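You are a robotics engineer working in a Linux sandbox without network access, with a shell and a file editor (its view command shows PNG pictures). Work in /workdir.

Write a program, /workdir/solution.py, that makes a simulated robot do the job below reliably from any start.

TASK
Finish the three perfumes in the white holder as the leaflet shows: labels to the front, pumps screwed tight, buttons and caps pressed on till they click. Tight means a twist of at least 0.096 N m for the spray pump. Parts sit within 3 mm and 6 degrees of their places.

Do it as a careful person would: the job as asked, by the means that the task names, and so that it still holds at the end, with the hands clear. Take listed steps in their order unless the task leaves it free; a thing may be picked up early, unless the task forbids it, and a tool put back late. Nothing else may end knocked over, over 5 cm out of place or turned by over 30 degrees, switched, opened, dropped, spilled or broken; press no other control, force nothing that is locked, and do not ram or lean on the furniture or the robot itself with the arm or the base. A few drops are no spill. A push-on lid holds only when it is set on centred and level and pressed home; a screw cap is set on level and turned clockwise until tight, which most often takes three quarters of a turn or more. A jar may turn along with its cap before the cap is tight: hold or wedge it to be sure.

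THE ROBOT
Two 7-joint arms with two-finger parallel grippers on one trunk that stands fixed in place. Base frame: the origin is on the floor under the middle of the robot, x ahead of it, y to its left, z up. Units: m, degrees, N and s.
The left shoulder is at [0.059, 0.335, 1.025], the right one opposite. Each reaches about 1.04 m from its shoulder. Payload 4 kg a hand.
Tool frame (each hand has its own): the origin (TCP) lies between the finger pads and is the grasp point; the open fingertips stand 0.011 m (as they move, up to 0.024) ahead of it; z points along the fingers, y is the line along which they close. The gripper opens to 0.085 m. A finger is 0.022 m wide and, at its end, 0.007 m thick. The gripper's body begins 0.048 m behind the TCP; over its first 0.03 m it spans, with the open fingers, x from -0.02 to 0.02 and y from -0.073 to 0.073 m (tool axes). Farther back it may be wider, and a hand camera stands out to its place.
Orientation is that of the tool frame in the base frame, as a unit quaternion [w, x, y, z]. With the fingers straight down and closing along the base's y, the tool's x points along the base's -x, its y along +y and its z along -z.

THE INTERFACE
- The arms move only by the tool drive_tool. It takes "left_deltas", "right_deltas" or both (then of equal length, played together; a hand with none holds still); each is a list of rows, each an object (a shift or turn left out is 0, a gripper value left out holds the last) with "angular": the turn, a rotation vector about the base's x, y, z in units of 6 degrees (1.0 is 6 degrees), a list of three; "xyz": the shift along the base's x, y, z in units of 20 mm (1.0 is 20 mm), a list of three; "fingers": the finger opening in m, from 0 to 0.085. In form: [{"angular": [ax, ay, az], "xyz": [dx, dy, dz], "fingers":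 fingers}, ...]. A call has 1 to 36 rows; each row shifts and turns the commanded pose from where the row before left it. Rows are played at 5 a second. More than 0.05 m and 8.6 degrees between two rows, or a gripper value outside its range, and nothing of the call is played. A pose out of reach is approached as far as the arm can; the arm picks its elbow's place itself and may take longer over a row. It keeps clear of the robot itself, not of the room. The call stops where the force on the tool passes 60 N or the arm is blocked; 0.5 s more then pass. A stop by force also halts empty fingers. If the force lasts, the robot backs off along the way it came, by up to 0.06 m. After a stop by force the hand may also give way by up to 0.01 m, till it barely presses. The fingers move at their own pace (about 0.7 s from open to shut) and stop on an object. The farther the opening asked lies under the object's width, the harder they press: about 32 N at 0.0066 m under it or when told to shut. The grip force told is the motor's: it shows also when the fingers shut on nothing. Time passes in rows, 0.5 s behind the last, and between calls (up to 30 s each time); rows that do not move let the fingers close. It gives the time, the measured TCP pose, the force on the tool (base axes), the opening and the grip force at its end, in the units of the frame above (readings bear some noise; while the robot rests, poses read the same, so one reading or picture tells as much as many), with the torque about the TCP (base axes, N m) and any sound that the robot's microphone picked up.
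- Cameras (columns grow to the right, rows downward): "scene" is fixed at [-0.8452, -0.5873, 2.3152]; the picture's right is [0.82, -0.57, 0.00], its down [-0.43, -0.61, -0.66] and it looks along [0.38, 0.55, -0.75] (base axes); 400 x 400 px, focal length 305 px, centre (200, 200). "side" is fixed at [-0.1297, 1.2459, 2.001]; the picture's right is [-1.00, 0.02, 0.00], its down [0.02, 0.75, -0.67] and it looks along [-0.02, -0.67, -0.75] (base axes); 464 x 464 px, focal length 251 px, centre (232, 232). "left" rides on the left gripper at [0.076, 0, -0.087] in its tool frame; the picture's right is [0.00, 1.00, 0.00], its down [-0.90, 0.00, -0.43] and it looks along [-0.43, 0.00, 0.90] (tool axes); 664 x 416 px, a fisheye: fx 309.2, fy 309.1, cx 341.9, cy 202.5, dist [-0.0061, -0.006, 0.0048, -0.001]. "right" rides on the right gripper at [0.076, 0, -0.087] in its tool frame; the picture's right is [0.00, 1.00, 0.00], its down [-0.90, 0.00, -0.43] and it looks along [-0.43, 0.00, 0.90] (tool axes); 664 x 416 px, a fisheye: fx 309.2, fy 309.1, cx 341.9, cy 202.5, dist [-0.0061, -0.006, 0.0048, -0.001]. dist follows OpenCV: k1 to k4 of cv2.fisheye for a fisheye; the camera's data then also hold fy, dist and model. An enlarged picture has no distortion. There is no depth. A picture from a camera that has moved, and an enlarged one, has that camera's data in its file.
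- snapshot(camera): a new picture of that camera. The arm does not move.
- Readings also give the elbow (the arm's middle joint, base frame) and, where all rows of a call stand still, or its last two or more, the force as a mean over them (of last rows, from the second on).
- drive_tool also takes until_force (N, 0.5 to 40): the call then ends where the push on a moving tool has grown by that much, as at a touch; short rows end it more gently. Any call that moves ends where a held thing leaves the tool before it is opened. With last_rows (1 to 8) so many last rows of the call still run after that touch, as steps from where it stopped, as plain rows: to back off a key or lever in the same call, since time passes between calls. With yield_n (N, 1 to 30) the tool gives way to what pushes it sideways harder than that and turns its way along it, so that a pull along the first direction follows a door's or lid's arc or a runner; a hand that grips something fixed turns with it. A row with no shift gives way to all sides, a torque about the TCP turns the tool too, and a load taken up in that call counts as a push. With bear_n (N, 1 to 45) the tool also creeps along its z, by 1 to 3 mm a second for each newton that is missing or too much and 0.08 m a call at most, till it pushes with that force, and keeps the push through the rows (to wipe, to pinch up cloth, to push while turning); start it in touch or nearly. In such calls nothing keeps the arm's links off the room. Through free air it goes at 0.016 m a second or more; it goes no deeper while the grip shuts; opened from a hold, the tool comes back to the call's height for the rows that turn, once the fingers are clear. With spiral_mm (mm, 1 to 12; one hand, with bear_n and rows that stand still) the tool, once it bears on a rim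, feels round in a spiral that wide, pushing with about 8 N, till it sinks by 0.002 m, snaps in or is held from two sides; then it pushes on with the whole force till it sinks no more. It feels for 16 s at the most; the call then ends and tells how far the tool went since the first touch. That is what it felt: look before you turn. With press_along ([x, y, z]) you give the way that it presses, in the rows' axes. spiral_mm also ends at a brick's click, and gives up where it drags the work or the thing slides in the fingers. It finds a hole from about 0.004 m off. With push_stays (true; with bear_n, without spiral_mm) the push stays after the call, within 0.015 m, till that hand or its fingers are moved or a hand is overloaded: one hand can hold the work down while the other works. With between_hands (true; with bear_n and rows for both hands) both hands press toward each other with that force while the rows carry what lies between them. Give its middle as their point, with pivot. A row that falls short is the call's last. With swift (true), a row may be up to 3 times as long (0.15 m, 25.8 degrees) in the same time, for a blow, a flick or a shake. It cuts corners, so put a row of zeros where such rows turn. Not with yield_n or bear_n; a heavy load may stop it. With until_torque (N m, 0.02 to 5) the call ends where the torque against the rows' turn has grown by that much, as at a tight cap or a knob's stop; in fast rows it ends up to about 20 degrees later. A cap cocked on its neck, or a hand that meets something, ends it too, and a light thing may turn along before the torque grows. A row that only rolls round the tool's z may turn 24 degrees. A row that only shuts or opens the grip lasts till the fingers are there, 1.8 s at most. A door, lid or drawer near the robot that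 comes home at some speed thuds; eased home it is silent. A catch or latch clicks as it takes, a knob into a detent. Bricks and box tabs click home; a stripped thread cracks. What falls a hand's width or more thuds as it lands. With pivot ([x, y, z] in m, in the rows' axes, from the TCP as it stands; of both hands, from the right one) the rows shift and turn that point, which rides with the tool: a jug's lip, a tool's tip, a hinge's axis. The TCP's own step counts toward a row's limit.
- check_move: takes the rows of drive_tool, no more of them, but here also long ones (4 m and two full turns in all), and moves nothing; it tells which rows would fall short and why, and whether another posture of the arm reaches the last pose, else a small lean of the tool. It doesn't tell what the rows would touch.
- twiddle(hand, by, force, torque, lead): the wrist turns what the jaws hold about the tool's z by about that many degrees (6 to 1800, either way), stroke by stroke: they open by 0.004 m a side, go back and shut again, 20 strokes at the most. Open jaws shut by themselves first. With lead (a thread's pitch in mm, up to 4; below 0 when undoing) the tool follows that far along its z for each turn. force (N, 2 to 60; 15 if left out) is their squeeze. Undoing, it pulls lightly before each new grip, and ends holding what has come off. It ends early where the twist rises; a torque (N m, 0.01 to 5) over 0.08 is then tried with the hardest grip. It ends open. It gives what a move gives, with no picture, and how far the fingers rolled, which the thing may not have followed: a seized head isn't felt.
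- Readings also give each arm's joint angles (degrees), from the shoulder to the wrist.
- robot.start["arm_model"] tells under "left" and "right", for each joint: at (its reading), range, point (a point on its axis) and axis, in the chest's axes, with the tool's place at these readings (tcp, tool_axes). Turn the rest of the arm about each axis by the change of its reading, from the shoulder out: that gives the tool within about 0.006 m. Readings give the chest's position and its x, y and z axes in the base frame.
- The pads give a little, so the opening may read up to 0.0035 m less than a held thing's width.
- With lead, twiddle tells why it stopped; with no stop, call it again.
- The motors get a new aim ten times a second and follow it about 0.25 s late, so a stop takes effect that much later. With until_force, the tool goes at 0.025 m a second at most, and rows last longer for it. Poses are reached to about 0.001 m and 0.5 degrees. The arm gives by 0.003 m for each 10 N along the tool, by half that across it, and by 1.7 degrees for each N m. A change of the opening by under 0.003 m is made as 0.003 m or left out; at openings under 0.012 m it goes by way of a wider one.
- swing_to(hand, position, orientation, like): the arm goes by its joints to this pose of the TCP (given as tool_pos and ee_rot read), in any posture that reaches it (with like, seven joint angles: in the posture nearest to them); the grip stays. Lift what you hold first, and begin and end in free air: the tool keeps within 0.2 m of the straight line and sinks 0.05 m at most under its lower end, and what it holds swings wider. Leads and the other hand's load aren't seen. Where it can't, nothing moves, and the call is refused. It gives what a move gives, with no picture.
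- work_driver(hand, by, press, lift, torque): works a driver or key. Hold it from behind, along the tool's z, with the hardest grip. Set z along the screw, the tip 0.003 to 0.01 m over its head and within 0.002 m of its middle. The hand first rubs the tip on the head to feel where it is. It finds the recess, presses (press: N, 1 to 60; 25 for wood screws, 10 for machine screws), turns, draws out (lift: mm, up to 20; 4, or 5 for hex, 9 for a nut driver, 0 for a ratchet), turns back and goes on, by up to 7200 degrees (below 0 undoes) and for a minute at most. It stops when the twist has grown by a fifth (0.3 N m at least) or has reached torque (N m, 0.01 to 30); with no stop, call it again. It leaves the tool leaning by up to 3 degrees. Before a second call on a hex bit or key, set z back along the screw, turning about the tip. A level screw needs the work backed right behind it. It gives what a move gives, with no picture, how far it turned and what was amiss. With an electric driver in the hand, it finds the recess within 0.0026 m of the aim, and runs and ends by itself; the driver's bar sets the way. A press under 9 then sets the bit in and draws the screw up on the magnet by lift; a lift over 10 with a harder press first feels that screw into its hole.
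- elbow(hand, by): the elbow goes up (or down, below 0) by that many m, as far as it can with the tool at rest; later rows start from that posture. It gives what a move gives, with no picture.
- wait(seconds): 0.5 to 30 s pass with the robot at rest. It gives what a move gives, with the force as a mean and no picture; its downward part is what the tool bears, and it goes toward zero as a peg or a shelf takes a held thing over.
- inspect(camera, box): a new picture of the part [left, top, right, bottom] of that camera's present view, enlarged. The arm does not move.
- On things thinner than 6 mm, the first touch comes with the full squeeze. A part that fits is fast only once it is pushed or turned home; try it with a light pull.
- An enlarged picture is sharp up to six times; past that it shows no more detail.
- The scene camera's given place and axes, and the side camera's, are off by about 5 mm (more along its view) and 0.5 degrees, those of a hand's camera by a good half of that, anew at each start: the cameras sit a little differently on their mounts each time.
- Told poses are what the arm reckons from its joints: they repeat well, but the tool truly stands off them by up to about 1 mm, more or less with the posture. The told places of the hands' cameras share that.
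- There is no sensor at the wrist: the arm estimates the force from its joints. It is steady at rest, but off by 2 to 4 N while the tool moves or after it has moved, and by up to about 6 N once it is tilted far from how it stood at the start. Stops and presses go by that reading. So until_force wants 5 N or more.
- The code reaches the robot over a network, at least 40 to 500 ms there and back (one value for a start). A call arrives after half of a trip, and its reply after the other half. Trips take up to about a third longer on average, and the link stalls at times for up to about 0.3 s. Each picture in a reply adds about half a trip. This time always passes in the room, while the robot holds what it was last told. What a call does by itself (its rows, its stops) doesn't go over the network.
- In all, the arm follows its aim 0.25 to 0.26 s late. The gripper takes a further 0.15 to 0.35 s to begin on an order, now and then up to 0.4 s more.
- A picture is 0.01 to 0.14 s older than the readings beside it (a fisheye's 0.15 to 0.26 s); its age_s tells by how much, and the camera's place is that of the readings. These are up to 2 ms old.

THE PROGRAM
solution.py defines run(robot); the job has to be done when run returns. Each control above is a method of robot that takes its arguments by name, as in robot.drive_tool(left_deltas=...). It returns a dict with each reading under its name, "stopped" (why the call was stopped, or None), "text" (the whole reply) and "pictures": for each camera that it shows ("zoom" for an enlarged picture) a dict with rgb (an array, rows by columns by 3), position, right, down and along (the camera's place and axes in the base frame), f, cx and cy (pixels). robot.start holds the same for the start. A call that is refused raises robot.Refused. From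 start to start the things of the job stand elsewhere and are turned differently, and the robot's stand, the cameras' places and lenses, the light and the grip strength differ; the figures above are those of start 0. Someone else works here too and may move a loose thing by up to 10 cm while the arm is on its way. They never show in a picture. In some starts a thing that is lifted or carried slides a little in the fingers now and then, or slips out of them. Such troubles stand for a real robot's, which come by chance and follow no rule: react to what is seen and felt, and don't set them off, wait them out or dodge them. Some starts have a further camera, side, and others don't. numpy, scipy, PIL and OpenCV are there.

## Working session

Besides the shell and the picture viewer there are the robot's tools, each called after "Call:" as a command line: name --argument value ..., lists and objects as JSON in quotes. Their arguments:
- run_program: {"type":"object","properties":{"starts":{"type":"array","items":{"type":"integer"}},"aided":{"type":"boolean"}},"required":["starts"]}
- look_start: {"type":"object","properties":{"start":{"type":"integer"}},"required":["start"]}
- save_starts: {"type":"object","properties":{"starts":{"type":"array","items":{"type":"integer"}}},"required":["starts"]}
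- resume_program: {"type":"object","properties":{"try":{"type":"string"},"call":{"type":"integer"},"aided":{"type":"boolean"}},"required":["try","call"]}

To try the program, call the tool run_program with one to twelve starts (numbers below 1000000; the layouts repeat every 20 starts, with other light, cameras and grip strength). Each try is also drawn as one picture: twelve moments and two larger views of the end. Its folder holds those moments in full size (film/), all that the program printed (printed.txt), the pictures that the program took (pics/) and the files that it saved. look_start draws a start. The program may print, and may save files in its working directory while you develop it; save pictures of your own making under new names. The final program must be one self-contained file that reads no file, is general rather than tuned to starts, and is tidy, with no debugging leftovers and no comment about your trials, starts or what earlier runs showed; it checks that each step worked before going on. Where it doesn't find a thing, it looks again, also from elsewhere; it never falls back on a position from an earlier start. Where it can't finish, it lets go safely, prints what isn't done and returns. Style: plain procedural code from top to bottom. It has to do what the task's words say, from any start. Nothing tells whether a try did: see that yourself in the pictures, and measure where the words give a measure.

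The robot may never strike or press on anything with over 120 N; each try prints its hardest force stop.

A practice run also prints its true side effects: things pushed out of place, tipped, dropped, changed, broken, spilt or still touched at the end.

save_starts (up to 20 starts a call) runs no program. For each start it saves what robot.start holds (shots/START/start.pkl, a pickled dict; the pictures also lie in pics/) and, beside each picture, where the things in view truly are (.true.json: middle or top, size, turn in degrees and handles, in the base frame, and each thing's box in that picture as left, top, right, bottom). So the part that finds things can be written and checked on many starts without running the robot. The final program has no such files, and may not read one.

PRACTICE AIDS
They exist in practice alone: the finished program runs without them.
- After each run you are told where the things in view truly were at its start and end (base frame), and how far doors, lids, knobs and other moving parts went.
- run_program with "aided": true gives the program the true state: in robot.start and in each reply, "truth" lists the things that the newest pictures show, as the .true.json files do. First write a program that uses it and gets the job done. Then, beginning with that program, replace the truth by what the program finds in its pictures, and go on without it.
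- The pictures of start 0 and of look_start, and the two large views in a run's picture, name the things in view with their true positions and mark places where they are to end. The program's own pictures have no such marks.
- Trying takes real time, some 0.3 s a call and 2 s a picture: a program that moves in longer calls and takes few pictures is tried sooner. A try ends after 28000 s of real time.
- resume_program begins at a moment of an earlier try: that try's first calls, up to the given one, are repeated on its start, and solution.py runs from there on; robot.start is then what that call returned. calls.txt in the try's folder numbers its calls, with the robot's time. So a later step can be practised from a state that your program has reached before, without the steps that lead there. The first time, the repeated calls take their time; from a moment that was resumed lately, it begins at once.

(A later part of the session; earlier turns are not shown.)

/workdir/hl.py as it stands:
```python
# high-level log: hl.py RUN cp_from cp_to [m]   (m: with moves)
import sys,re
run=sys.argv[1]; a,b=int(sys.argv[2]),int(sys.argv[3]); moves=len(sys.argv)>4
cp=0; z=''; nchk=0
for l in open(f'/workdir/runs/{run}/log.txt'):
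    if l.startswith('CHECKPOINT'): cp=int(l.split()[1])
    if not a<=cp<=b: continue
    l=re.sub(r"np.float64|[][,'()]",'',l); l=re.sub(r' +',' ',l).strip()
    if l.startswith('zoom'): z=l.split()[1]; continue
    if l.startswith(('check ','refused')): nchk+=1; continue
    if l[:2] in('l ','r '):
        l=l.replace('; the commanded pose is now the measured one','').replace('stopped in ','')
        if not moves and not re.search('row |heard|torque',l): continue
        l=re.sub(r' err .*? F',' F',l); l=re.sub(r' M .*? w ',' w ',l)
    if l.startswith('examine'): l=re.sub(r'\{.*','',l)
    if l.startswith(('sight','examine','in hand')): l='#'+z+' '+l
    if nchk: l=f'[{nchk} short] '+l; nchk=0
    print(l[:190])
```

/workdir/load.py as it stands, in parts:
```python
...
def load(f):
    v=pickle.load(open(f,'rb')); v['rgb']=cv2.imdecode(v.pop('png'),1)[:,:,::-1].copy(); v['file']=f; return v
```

View /workdir/view/a.png

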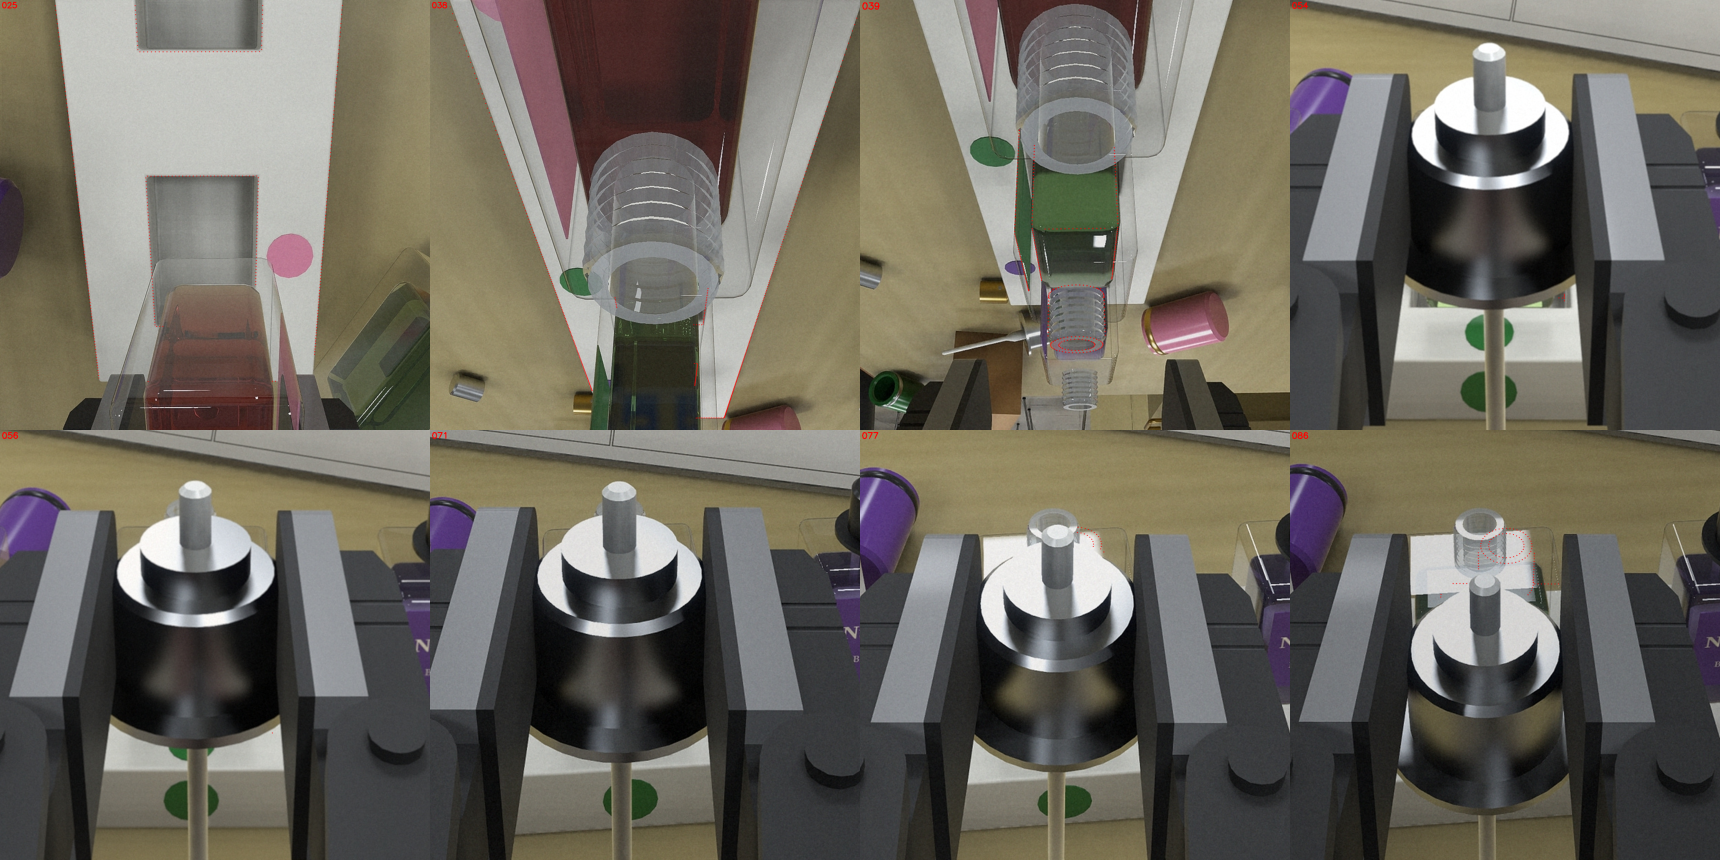

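```bash
cd /workdir && python hl.py 024_start1 11 12 m | sed -n '/TROUBLE/,+4p' | head -8; python hl.py 024_start1 15 15 m | sed -n '/#128/,$p' | head -60; python hl.py 024_start1 16 16 m | head -8
```

```text
TROUBLE green pump its place does not show
l 966.4 0.5591 0.0376 0.9286 -4.3 79.7 -0.3 F 3.4 -3.8 -1.7 w 0.0215
l 968.2 0.5591 0.0388 0.9781 -4.3 79.7 -0.3 F 2.9 -2.7 -2.5 w 0.0215
CHECKPOINT 12 green pump 968.2 cpu 79
l 975.8 0.5755 0.66 1.091 0.0 16.9 -0.3 F -0.3 -1.3 -0.4 w 0.0853 {heard: thud thud}
TROUBLE green pump it is nowhere to be seen
l 1208.6 0.4324 -0.3098 0.9634 -59.8 39.9 -0.1 F 1.1 -0.7 -1.3 w 0.0853
#128 in hand pink button -1.5 0.5 -2.2 -0.1 0.3 -0.1 0.28 0 0.66 39
#129 sight pink pump 0.6846 0.1094 0.8157 1.4 -1.4 0.0 0.6135
r 1361.4 0.6687 0.1002 0.869 29.5 79.4 0.3 F -4.1 2.7 1.9 w 0.0125
r 1362.5 0.6671 0.1006 0.8645 29.7 79.4 0.2 F -4.8 4.4 2.7 w 0.0125
r 1363.5 0.6674 0.1003 0.8614 29.5 79.4 0.2 F -4.5 4.3 3.9 w 0.0125
miss -0.3 -0.0 8.7
r 1367.0 0.6688 0.1005 0.8578 30.3 80.3 -0.2 F -5.9 2.4 12.9 w 0.0125
r 1368.5 0.6687 0.1005 0.8577 30.3 80.3 -0.2 F -6.0 2.3 13.2 w 0.0125
insert pink button 1.0 0.2 5.0
r 1370.0 0.6679 0.1007 0.8692 30.3 80.1 -0.3 F -4.0 4.5 2.6 w 0.0125
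r 1371.1 0.6678 0.1007 0.8688 30.3 80.1 -0.3 F -4.0 4.8 2.5 w 0.0125
r 1372.7 0.6254 0.0762 0.8686 29.9 79.9 -0.1 F -2.8 4.5 1.3 w 0.0125
r 1374.2 0.6254 0.0763 0.8687 29.6 79.7 0.3 F -2.2 4.8 2.4 w 0.0125
#130 in hand pink button 0.2 -0.1 0.3 -0.1 -0.1 -0.1 0.66 33 0.66 33
#131 sight pink pump 0.6845 0.1097 0.8158 -0.1 0.3 0.1 0.6059
r 1377.6 0.6675 0.1009 0.8696 29.8 79.4 -0.1 F -3.4 4.1 2.1 w 0.0125
r 1378.8 0.6678 0.0996 0.8641 29.4 79.5 0.5 F -2.0 4.7 3.8 w 0.0125
r 1380.0 0.6665 0.1 0.8613 29.4 79.5 0.6 F -2.7 4.1 5.2 w 0.0125
miss -0.9 -0.3 8.4
r 1383.5 0.6692 0.1006 0.8547 29.6 79.9 0.1 F -4.0 3.6 8.1 w 0.0125
r 1385.0 0.6693 0.1006 0.8546 29.6 79.9 0.1 F -4.0 3.6 8.3 w 0.0125
insert pink button 1.9 0.3 1.7
r 1386.6 0.6688 0.1005 0.8687 29.6 79.6 0.2 F -3.3 5.8 2.0 w 0.0125 {heard: snap}
r 1387.6 0.6687 0.1009 0.8689 29.6 79.7 0.2 F -3.3 5.6 1.7 w 0.0125
r 1389.1 0.6251 0.0758 0.8697 29.7 79.8 0.0 F -3.3 5.4 2.5 w 0.0125
r 1390.7 0.6253 0.0759 0.8696 29.6 79.8 0.1 F -3.6 5.6 4.2 w 0.0125
#132 in hand pink button -0.1 0.1 0.5 -0.0 2.1 -0.0 0.71 41 0.75 42
#133 sight pink pump 0.6804 0.1097 0.8157 -4.0 0.1 0.0 0.0995
TROUBLE pink button its place does not show
r 1393.9 0.6252 0.0752 0.8892 29.4 79.6 0.2 F -2.0 4.9 -0.3 w 0.0125
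r 1395.8 0.6243 0.0747 0.9391 29.3 79.6 0.2 F -1.3 4.0 2.0 w 0.0125
CHECKPOINT 16 pink button 1395.8 cpu 127
r 1397.2 0.6244 0.0745 0.9495 29.3 79.6 0.2 F -1.6 3.1 1.5 w 0.0125
r 1402.1 0.4583 -0.5208 1.0494 -0.1 0.1 -0.1 F -1.6 0.2 0.3 w 0.0125
l 1404.5 0.5753 0.6601 1.0883 -0.1 16.6 -0.1 F 0.1 -1.4 0.2 w 0.0853
l 1406.0 0.5751 0.6598 1.0886 -0.1 16.7 0.0 F 0.2 -1.2 0.3 w 0.0853
l 1409.7 0.5749 0.4403 1.0887 -0.1 16.7 -0.1 F 0.9 -1.9 -0.1 w 0.0853
l 1411.2 0.5753 0.4411 1.0895 -0.1 16.7 0.0 F 1.3 -1.5 -0.4 w 0.0853
l 1414.2 0.5747 0.2203 1.0888 -0.1 16.8 0.1 F 0.9 -0.1 0.5 w 0.0853
```

```bash
cd /workdir && for s in 0 2; do python hl.py 024_start$s 1 30 | grep -v "^miss" | awk '/^CHECK/{printf "\n%s %s %s %d:",$2,$3,$4,$5} /^plan/{p=sprintf(" [%s %s %s w%s t%s>%s]",substr($4,1,3),substr($5,1,1),substr($6,1,1),$7*1000,$10+0,$13+0)} /in hand/{printf "%s",p; p=""} /^insert/{printf " ins(%s %s %s %s)",$4,$5,$6,$7} /^TROUBLE/{$1=$2=$3="";printf " !%s",substr($0,4,30)}'; echo; done
```

```text
1 purple bottle 46: [0.0 l T w46 t0>0] ins(0.7 0.2 1.6 )
2 green bottle 105: [0.2 l T w30 t0>0] ins(-0.3 0.4 2.5 ) ins(0.7 -0.1 2.9 ) ins(-2.3 -1.8 3.6 ) ins(0.2 1.1 3.0 ) ins(0.4 -0.5 2.8 ) ins(-1.7 1.7 3.1 ) !it does not go into its place
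3 pink bottle 241: [0.3 l T w30 t20>20] ins(0.2 -0.1 2.0 )
4 green bottle 284: [0.1 l T w46 t0>0] ins(6.2 0.8 13.8 ) ins(-0.2 -0.6 1.7 )
5 purple pump 372: [0.4 l T w22.2 t0>0] ins(-0.4 0.0 3.2 )
6 green pump 497: [2.3 l T w22.2 t-15>90] ins(-0.2 -0.3 3.5 )
7 pink pump 633: [0.7 l T w22.2 t20>20] ins(-0.2 0.3 2.5 )
8 purple button 759: [3.0 l T w13 t-10>80] ins(0.0 -0.5 0.1 ) ins(0.6 -0.1 0.1 ) ins(-0.2 0.2 -0.3 snap)
9 green button 881: [0.4 l T w13 t0>0] ins(1.6 0.1 0.3 snap)
10 pink button 927: [0.4 l T w13 t0>0] ins(0.1 -0.1 0.1 snap)
11 purple cap 982: [2.0 r T w32 t0>90] !its place does not show
12 green cap 1044: !it is no longer there
13 pink cap 1066: [0.8 r T w32 t-10>80] !its place does not show
14 purple cap 1104: !the fingers met something on t
15 green cap 1137: [1.1 r T w32 t0>90] !its place does not show
16 pink cap 1245:
17 purple cap 1311: [0.9 l T w32 t-10>80] !its place does not show
18 green cap 1369: [0.6 l T w32 t-20>70] !its place does not show
19 purple cap 1419: [0.6 l T w32 t-20>70] !its place does not show
20 green cap 1469: [0.6 l T w32 t-20>70] !its place does not show
21 purple cap 1519: [0.6 l T w32 t-20>70] !its place does not show
22 green cap 1569: [0.6 l T w32 t-20>70] !its place does not show
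23 purple cap 1615: [0.6 l T w32 t-20>70] ins(1.0 0.0 1.1 ) ins(0.6 0.2 0.8 ) ins(0.8 0.2 1.1 ) ins(1.2 -0.7 0.9 ) ins(0.9 -0.2 0.8 ) ins(0.6 -0.0 0.4 ) !it does not go into its place
24 green cap 1774:

1 purple bottle 179: [0.3 r T w30 t20>20] ins(0.8 -0.1 1.8 )
2 green bottle 222: [0.4 l T w46 t20>20]
3 pink bottle 274: [0.2 l T w30 t20>20] ins(0.2 -0.5 1.2 )
4 green bottle 325: [0.5 l T w46 t20>20]
5 green bottle 375: [0.2 l T w46 t20>20] ins(-0.2 0.1 1.6 )
6 purple pump 420: [1.5 r T w22.2 t-25>80] ins(0.2 -0.1 2.2 )
7 green pump 557: [1.5 r T w22.2 t-15>90] ins(0.9 0.4 2.9 )
8 pink pump 690: !a move was stopped: stopped in
9 pink pump 722: !it is nowhere to be seen
10 purple button 926: [0.7 r T w13 t0>0] ins(0.9 -0.1 0.7 snap)
11 green button 972: !it is no longer there
12 green button 990: [0.9 l T w13 t-10>80] ins(0.4 -0.7 -0.3 snap)
13 purple cap 1041:
14 green cap 1043: [1.2 r T w32 t-30>60] ins(0.6 0.3 0.8 ) ins(0.8 0.6 0.6 ) ins(0.7 0.3 0.8 ) ins(1.7 0.6 0.8 ) ins(0.3 0.4 0.8 ) ins(0.2 0.9 0.9 ) !it does not go into its place
15 purple cap 1190: [1.3 r T w32 t-30>60] ins(1.1 -0.4 0.4 ) ins(0.9 -0.2 0.5 ) ins(1.4 -0.0 0.9 ) ins(1.3 0.2 0.4 ) ins(1.2 -0.1 0.4 ) ins(0.3 -0.3 0.5 ) !it does not go into its place
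16 green cap 1343: [0.6 r T w32 t-20>70] ins(1.3 0.5 0.1 ) ins(1.5 0.5 0.6 ) !its place does not show
17 purple cap 1428: [0.7 r T w32 t-20>70] !its place does not show
18 green cap 1482: [0.6 r T w32 t-20>70] !its place does not show
19 purple cap 1531: [0.7 r T w32 t-20>70] ins(-0.2 0.1 13.9 ) ins(0.7 -0.1 0.2 ) ins(0.7 0.1 0.4 ) ins(1.7 0.7 0.3 ) ins(0.3 -0.4 0.4 ) ins(0.2 1.1 0.5 ) !it does not go into its place
20 green cap 1683: [0.6 r T w32 t-20>70] ins(1.0 0.3 0.4 ) ins(1.0 2.0 0.4 ) !its place does not show
21 purple cap 1770: [0.7 r T w32 t-20>70] ins(0.1 0.6 0.5 ) ins(-0.1 2.0 0.5 ) !its place does not show
22 green cap 1859: [0.6 r T w32 t-20>70] !its place does not show
23 purple cap 1907: [0.7 r T w32 t-20>70] !its place does not show
24 green cap 1959: [0.6 r T w32 t-20>70] ins(1.1 -0.2 0.3 ) ins(1.0 0.4 0.4 ) ins(-0.2 0.4 0.3 ) ins(1.2 -0.1 -0.4 ) ins(0.8 0.8 0.4 ) ins(-0.0 0.3 0.9 ) !it does not go into its place
```

```bash
cd /workdir && python hl.py 024_start2 0 0 | tail -8;  python hl.py 024_start2 2 2 | head -12;  python hl.py 024_start2 8 8 m | tail -9; python hl.py 024_start2 13 13 m;  python hl.py 024_start2 12 12 m | tail -3; python hl.py 024_start0 13 13 m | tail -8;  python hl.py 024_start0 14 14 m | tail -12; grep -B12 "cannot be moved aside" runs/024_start2/log.txt | grep check | cut -c1-170 | head -4
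```

```text
#15 examine pink pump 0.5485 -0.2236 0.7548 0.1255 -0.96 -0.2504 0.6194 
#16 examine pink pump 0.832 0.4654 0.7548 0.3191 -0.9141 -0.2504 0.1463 
#17 examine pink pump 0.828 0.517 0.7548 0.8757 0.4128 -0.2504 0.1573 
#18 examine pink pump 0.5318 -0.3463 0.8001 0.0 0.0 1.0 0.0743 
[4 short] #24 examine pink pump 0.5543 -0.4691 0.8001 0.0 0.0 1.0 0.7101 
CHECKPOINT 2 green bottle 222.6 cpu 48
#31 examine green bottle 0.7663 0.2281 0.74 0.0 0.0 1.0 0.6285 
plan green bottle 0.4371 left True 0.046 0.057 -56.0 20.0 0.0 0.0 20.0 0.0 -7.0 0.0 54.0 True
[4 short] plan green bottle 0.4967 left True 0.046 0.057 -56.0 20.0 0.0 0.0 20.0 0.0 -1.0 0.0 66.0 True
[4 short] plan green bottle 0.6371 left True 0.046 0.057 -56.0 20.0 0.0 0.0 20.0 0.0 -7.0 0.0 66.0 True
[4 short] plan green bottle 0.832 left True 0.046 0.057 -56.0 40.0 -0.0 0.0 40.0 0.0 -11.0 0.0 54.0 True
[3 short] plan green bottle 0.8916 left True 0.046 0.057 -56.0 40.0 -0.0 0.0 40.0 0.0 -5.0 0.0 66.0 True
[3 short] plan green bottle 1.1371 left True 0.046 0.052 -56.0 20.0 0.0 0.0 20.0 0.0 -7.0 0.0 54.0 True
[4 short] plan green bottle 1.1967 left True 0.046 0.052 -56.0 20.0 0.0 0.0 20.0 0.0 -1.0 0.0 66.0 True
[4 short] plan green bottle 1.232 left True 0.046 0.057 -56.0 40.0 -0.0 0.0 40.0 0.0 -11.0 0.0 66.0 True
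[3 short] plan green bottle 1.2916 left True 0.046 0.057 -56.0 40.0 -0.0 0.0 40.0 0.0 -5.0 0.0 54.0 True
[3 short] plan green bottle 1.3371 left True 0.046 0.052 -56.0 20.0 0.0 0.0 20.0 0.0 -7.0 0.0 66.0 True
r 711.9 0.5513 -0.4684 0.8324 -9.9 20.0 -0.1 F 0.2 0.0 1.1 w 0.0328
r 712.7 0.5531 -0.4677 0.8303 -9.4 19.7 0.4 F -0.4 0.5 -0.3 w 0.0328
r 714.0 0.5528 -0.4679 0.8302 -9.4 19.7 0.4 F -0.2 0.1 -0.1 w 0.0328
#72 sight pink pump 0.5546 -0.4692 0.7999 -0.2 -0.5 -0.1 0.7688
r 715.6 0.5529 -0.4679 0.8305 -9.4 19.7 0.4 F 0.9 0.2 1.0 w 0.0216
r 717.1 0.5522 -0.4677 0.9015 -9.4 19.7 0.4 F -0.1 -0.1 0.3 w 0.0216
r 720.6 0.6215 -0.2177 0.8387 13.9 19.8 -0.2 F 0.4 -2.1 -0.5 w 0.012 row 15 right hand: the held thing left the tool
TROUBLE pink pump a move was stopped: stopped in row 15 right hand: the held thing left the tool; the commanded pose is now the measured one
r 722.0 0.6213 -0.2179 0.8887 13.8 20.0 0.0 F -1.2 0.2 -1.3 w 0.012 {heard: thud thud thud}
CHECKPOINT 13 purple cap 1041.3 cpu 129
[8 short] TROUBLE purple cap the left hand cannot be moved aside
l 1043.6 0.6523 -0.0473 0.9045 -34.8 80.6 -0.4 F -1.0 -0.2 1.1 w 0.0239 {left hand out of reach approached as far as the arm can: row 1 row 1: joint 5 at its end 1 is at the shoulder; short 
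l 1040.0 0.6514 -0.0473 0.9016 -34.6 80.5 -0.3 F -1.2 -0.3 0.6 w 0.0239
l 1041.3 0.6516 -0.0472 0.9017 -34.6 80.5 -0.3 F -1.1 -0.4 0.6 w 0.0239
#114 sight green button 0.6843 -0.07 0.8377 0.1 -0.4 -0.0 0.6741
r 1097.4 0.5675 0.2811 0.8005 13.4 80.5 0.7 F -4.5 1.3 -1.9 w 0.032
r 1099.0 0.5676 0.2804 0.8886 13.4 80.3 0.6 F -5.1 1.8 -2.5 w 0.032
r 1100.3 0.5678 0.2803 0.8887 13.4 80.3 0.6 F -5.1 1.8 -2.5 w 0.032
#119 in hand pink cap 0.0 -0.3 -1.0 0.2 0.0 0.1 0.79 185 0.79 185
#120 sight pink pump 0.677 0.3073 0.816 -6.4 -3.2 0.0 0.0
TROUBLE pink cap its place does not show
r 1102.5 0.5661 0.2801 0.9084 12.6 79.9 1.2 F -4.6 0.6 -3.0 w 0.032
r 1104.2 0.5663 0.2786 0.9582 11.7 79.6 1.8 F -5.0 1.4 -1.3 w 0.032
plan purple cap 0.9779 left True 0.032 0.043 45.0 -10.0 -0.0 15.0 80.0 0.0 -14.0 0.0 35.0 True
r 1115.9 0.4185 -0.0534 0.95 -0.7 39.9 0.1 F -1.6 1.2 -1.5 w 0.032
r 1119.6 0.4583 -0.52 1.0497 -0.3 0.1 -0.2 F -0.6 2.1 -0.1 w 0.032
[2 short] l 1127.9 0.5579 0.1354 0.9494 79.9 -9.0 -0.1 F -1.5 1.0 -0.2 w 0.0428
l 1129.7 0.5698 0.0872 0.9495 45.2 -10.0 0.1 F -1.3 -0.1 0.3 w 0.0428
l 1130.9 0.5691 0.0871 0.8186 45.2 -10.0 0.2 F -0.6 0.8 1.0 w 0.0428
l 1132.3 0.5691 0.087 0.8193 45.2 -9.9 0.1 F -0.7 0.9 0.8 w 0.0428
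#122 sight purple cap 0.542 0.0602 0.756 -1.4 -1.4 0.1 0.7785
l 1135.0 0.5676 0.0847 0.7824 44.7 -9.9 -0.0 F 0.1 -0.5 2.3 w 0.0428
l 1136.2 0.5679 0.0852 0.7812 44.7 -10.1 -0.3 F 0.1 -0.2 0.8 w 0.0428 row 1 left hand: the force on the tool changed by as much as was asked; the commanded pose now lies on the rows line as 
TROUBLE purple cap the fingers met something on the way down
l 1137.8 0.5669 0.085 0.8321 44.6 -10.1 -0.3 F -0.5 -1.8 -2.7 w 0.0428
    check 8 left hand would fall short: row 1 (row 1: joint 5 at its end (1 is at the shoulder); short by 0.045 m and 0.0 degrees; another posture of the arm reac
    check 11 left hand would fall short: row 1, 2, 7 (row 1: joint 5 at its end (1 is at the shoulder); short by 0.045 m and 0.0 degrees; another posture of the ar
    check 9 left hand would fall short: row 1 (row 1: joint 5 at its end (1 is at the shoulder); short by 0.045 m and 0.0 degrees; another posture of the arm reac
    check 13 left hand would fall short: row 1, 2 (row 1: joint 5 at its end (1 is at the shoulder); short by 0.045 m and 0.0 degrees; another posture of the arm r
```

```bash
cd /workdir && cat runs/024_start[012]/log.txt | grep "check" | sed -E 's/.*\(row [0-9]+: ([^;]*);.*/\1/; s/\(1 is.*//' | sort | uniq -c | sort -rn | head; awk '/CHECKPOINT 2 /,/CHECKPOINT 3 /' runs/024_start2/log.txt | grep "check\|plan" | cut -c1-140 | sed -n '2,6p;60,70p'; python - <<'EOF'
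import pickle
st=pickle.load(open('shots/0/start.pkl','rb'))
for h in ('left','right'):
    m=st['arm_model'][h]; print(h,{k:m[k] for k in m})
print([k for k in st if k not in('pictures','text')])
EOF
```

```text
     93 joint 6, 7 at its end 
     88 joint 5, 7 at its end 
     42 joint 7 at its end 
      9 joint 5 at its end 
      6 joint 5, 6 at its end 
      2     check 22 left hand would fall short: row 3, 4, 5, 6, 7, 8, 9, 10, 11, 12, 13, 14, 15, 16, 17, 18, 19, 20, 21, 22 (row 3: joint 5, 7 at its end 
      1 the arm would meet the robot's body
    check 19 left hand would fall short: row 5, 6, 7, 8, 9, 10, 11 (row 5: joint 7 at its end (1 is at the shoulder); short by 0.037 m and 5
    check 23 left hand would fall short: row 7, 8, 9, 10, 11, 12, 13, 14, 15 (row 7: joint 6, 7 at its end (1 is at the shoulder); short by 
    check 23 left hand would fall short: row 18, 19, 20, 21, 22, 23 (row 18: joint 5, 7 at its end (1 is at the shoulder); short by 0.025 m 
    check 23 left hand would fall short: row 18, 19, 20, 21, 22, 23 (row 18: joint 5, 7 at its end (1 is at the shoulder); short by 0.025 m 
plan ('green', 'bottle') 0.4967 left True 0.046 0.057 [-56.0, 20.0, 0.0] [0.0, 20.0, 0.0] [-1.0, 0.0, 66.0] True
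    check 19 left hand would fall short: row 5, 6, 7, 8, 9, 10, 11 (row 5: joint 7 at its end (1 is at the shoulder); short by 0.02 m and 3.
    check 23 left hand would fall short: row 7, 8, 9, 10, 11, 12, 13, 14, 15 (row 7: joint 6, 7 at its end (1 is at the shoulder); short by 
    check 23 left hand would fall short: row 18, 19, 20, 21, 22, 23 (row 18: joint 5, 7 at its end (1 is at the shoulder); short by 0.025 m 
    check 23 left hand would fall short: row 18, 19, 20, 21, 22, 23 (row 18: joint 5, 7 at its end (1 is at the shoulder); short by 0.025 m 
plan ('green', 'bottle') 1.532 left True 0.046 0.052 [-56.0, 40.0, -0.0] [0.0, 40.0, 0.0] [-11.0, 0.0, 54.0] True
    check 19 left hand would fall short: row 5, 6, 7, 8, 9, 10, 11 (row 5: joint 7 at its end (1 is at the shoulder); short by 0.017 m and 3
    check 23 left hand would fall short: row 7, 8, 9, 10, 11, 12, 13, 14, 15 (row 7: joint 6, 7 at its end (1 is at the shoulder); short by 
    check 23 left hand would fall short: row 18, 19, 20, 21, 22, 23 (row 18: joint 5, 7 at its end (1 is at the shoulder); short by 0.014 m 
plan ('green', 'bottle') 1.5515 left False 0.046 0.057 [-56.0, 20.0, 0.0] [0.0, 20.0, 0.0] [-7.0, 0.0, 54.0] True
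    check 20 left hand would fall short: row 5, 6, 7, 8, 9, 10, 11 (row 5: joint 7 at its end (1 is at the shoulder); short by 0.037 m and 5
    check 24 left hand would fall short: row 7, 8, 9, 10, 11, 12, 13, 14, 15 (row 7: joint 6, 7 at its end (1 is at the shoulder); short by 
left {'at': [-9.71, 20.1, -25.89, 93.13, 9.24, 68.88, 161.84], 'range': [[-175.0, 175.0], [-126.0, 126.0], [-175.0, 175.0], [2.0, 145.0], [-175.0, 175.0], [-117.0, 117.0], [-175.0, 175.0]], 'point': [[0.06, 0.33, -0.1284], [0.0591, 0.3353, 0.0], [0.1293, 0.3538, 0.1976], [0.1989, 0.3599, 0.3961], [0.3821, 0.2932, 0.322], [0.476, 0.2623, 0.2839], [0.476, 0.2621, 0.1165]], 'axis': [[0.0, 0.0, -1.0], [-0.1687, 0.9857, 0.0], [0.3387, 0.058, 0.9391], [0.2524, 0.9559, -0.15], [0.8866, -0.2905, -0.3599], [0.3113, 0.9503, -0.0002], [0.0004, -0.0004, -1.0]], 'slides': [False, False, False, False, False, False, False], 'tcp': [0.476, 0.262, -0.0256], 'tool_axes': [[-1.0, -0.0003, -0.0004], [-0.0003, 1.0, -0.0004], [0.0004, -0.0004, -1.0]]}
right {'at': [-10.39, 32.91, -47.79, 82.61, 24.59, 75.24, 140.96], 'range': [[-175.0, 175.0], [-126.0, 126.0], [-175.0, 175.0], [2.0, 145.0], [-175.0, 175.0], [-117.0, 117.0], [-175.0, 175.0]], 'point': [[0.06, -0.33, -0.1284], [0.059, -0.3353, 0.0], [0.1703, -0.3622, 0.1766], [0.2796, -0.3778, 0.3558], [0.4331, -0.246, 0.3054], [0.5126, -0.1813, 0.2785], [0.5126, -0.1811, 0.111]], 'axis': [[0.0, 0.0, 1.0], [0.1803, 0.9836, 0.0], [-0.5344, 0.0979, -0.8395], [-0.4905, 0.773, 0.4024], [-0.7513, -0.6091, 0.2541], [-0.6297, 0.7768, 0.0], [-0.0006, -0.0005, 1.0]], 'slides': [False, False, False, False, False, False, False], 'tcp': [0.5126, -0.181, -0.031], 'tool_axes': [[-1.0, 0.0001, -0.0006], [0.0001, 1.0, 0.0005], [0.0006, 0.0005, -1.0]]}
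['stopped', 't', 'left_tool_pos', 'left_ee_rot', 'left_contact_force', 'left_ft_torque', 'left_width', 'left_gripper_force', 'left_joint angles', 'left_elbow', 'right_tool_pos', 'right_ee_rot', 'right_contact_force', 'right_ft_torque', 'right_width', 'right_gripper_force', 'right_joint angles', 'right_elbow', 'chest position', 'chest axes', 'arm_model']
```

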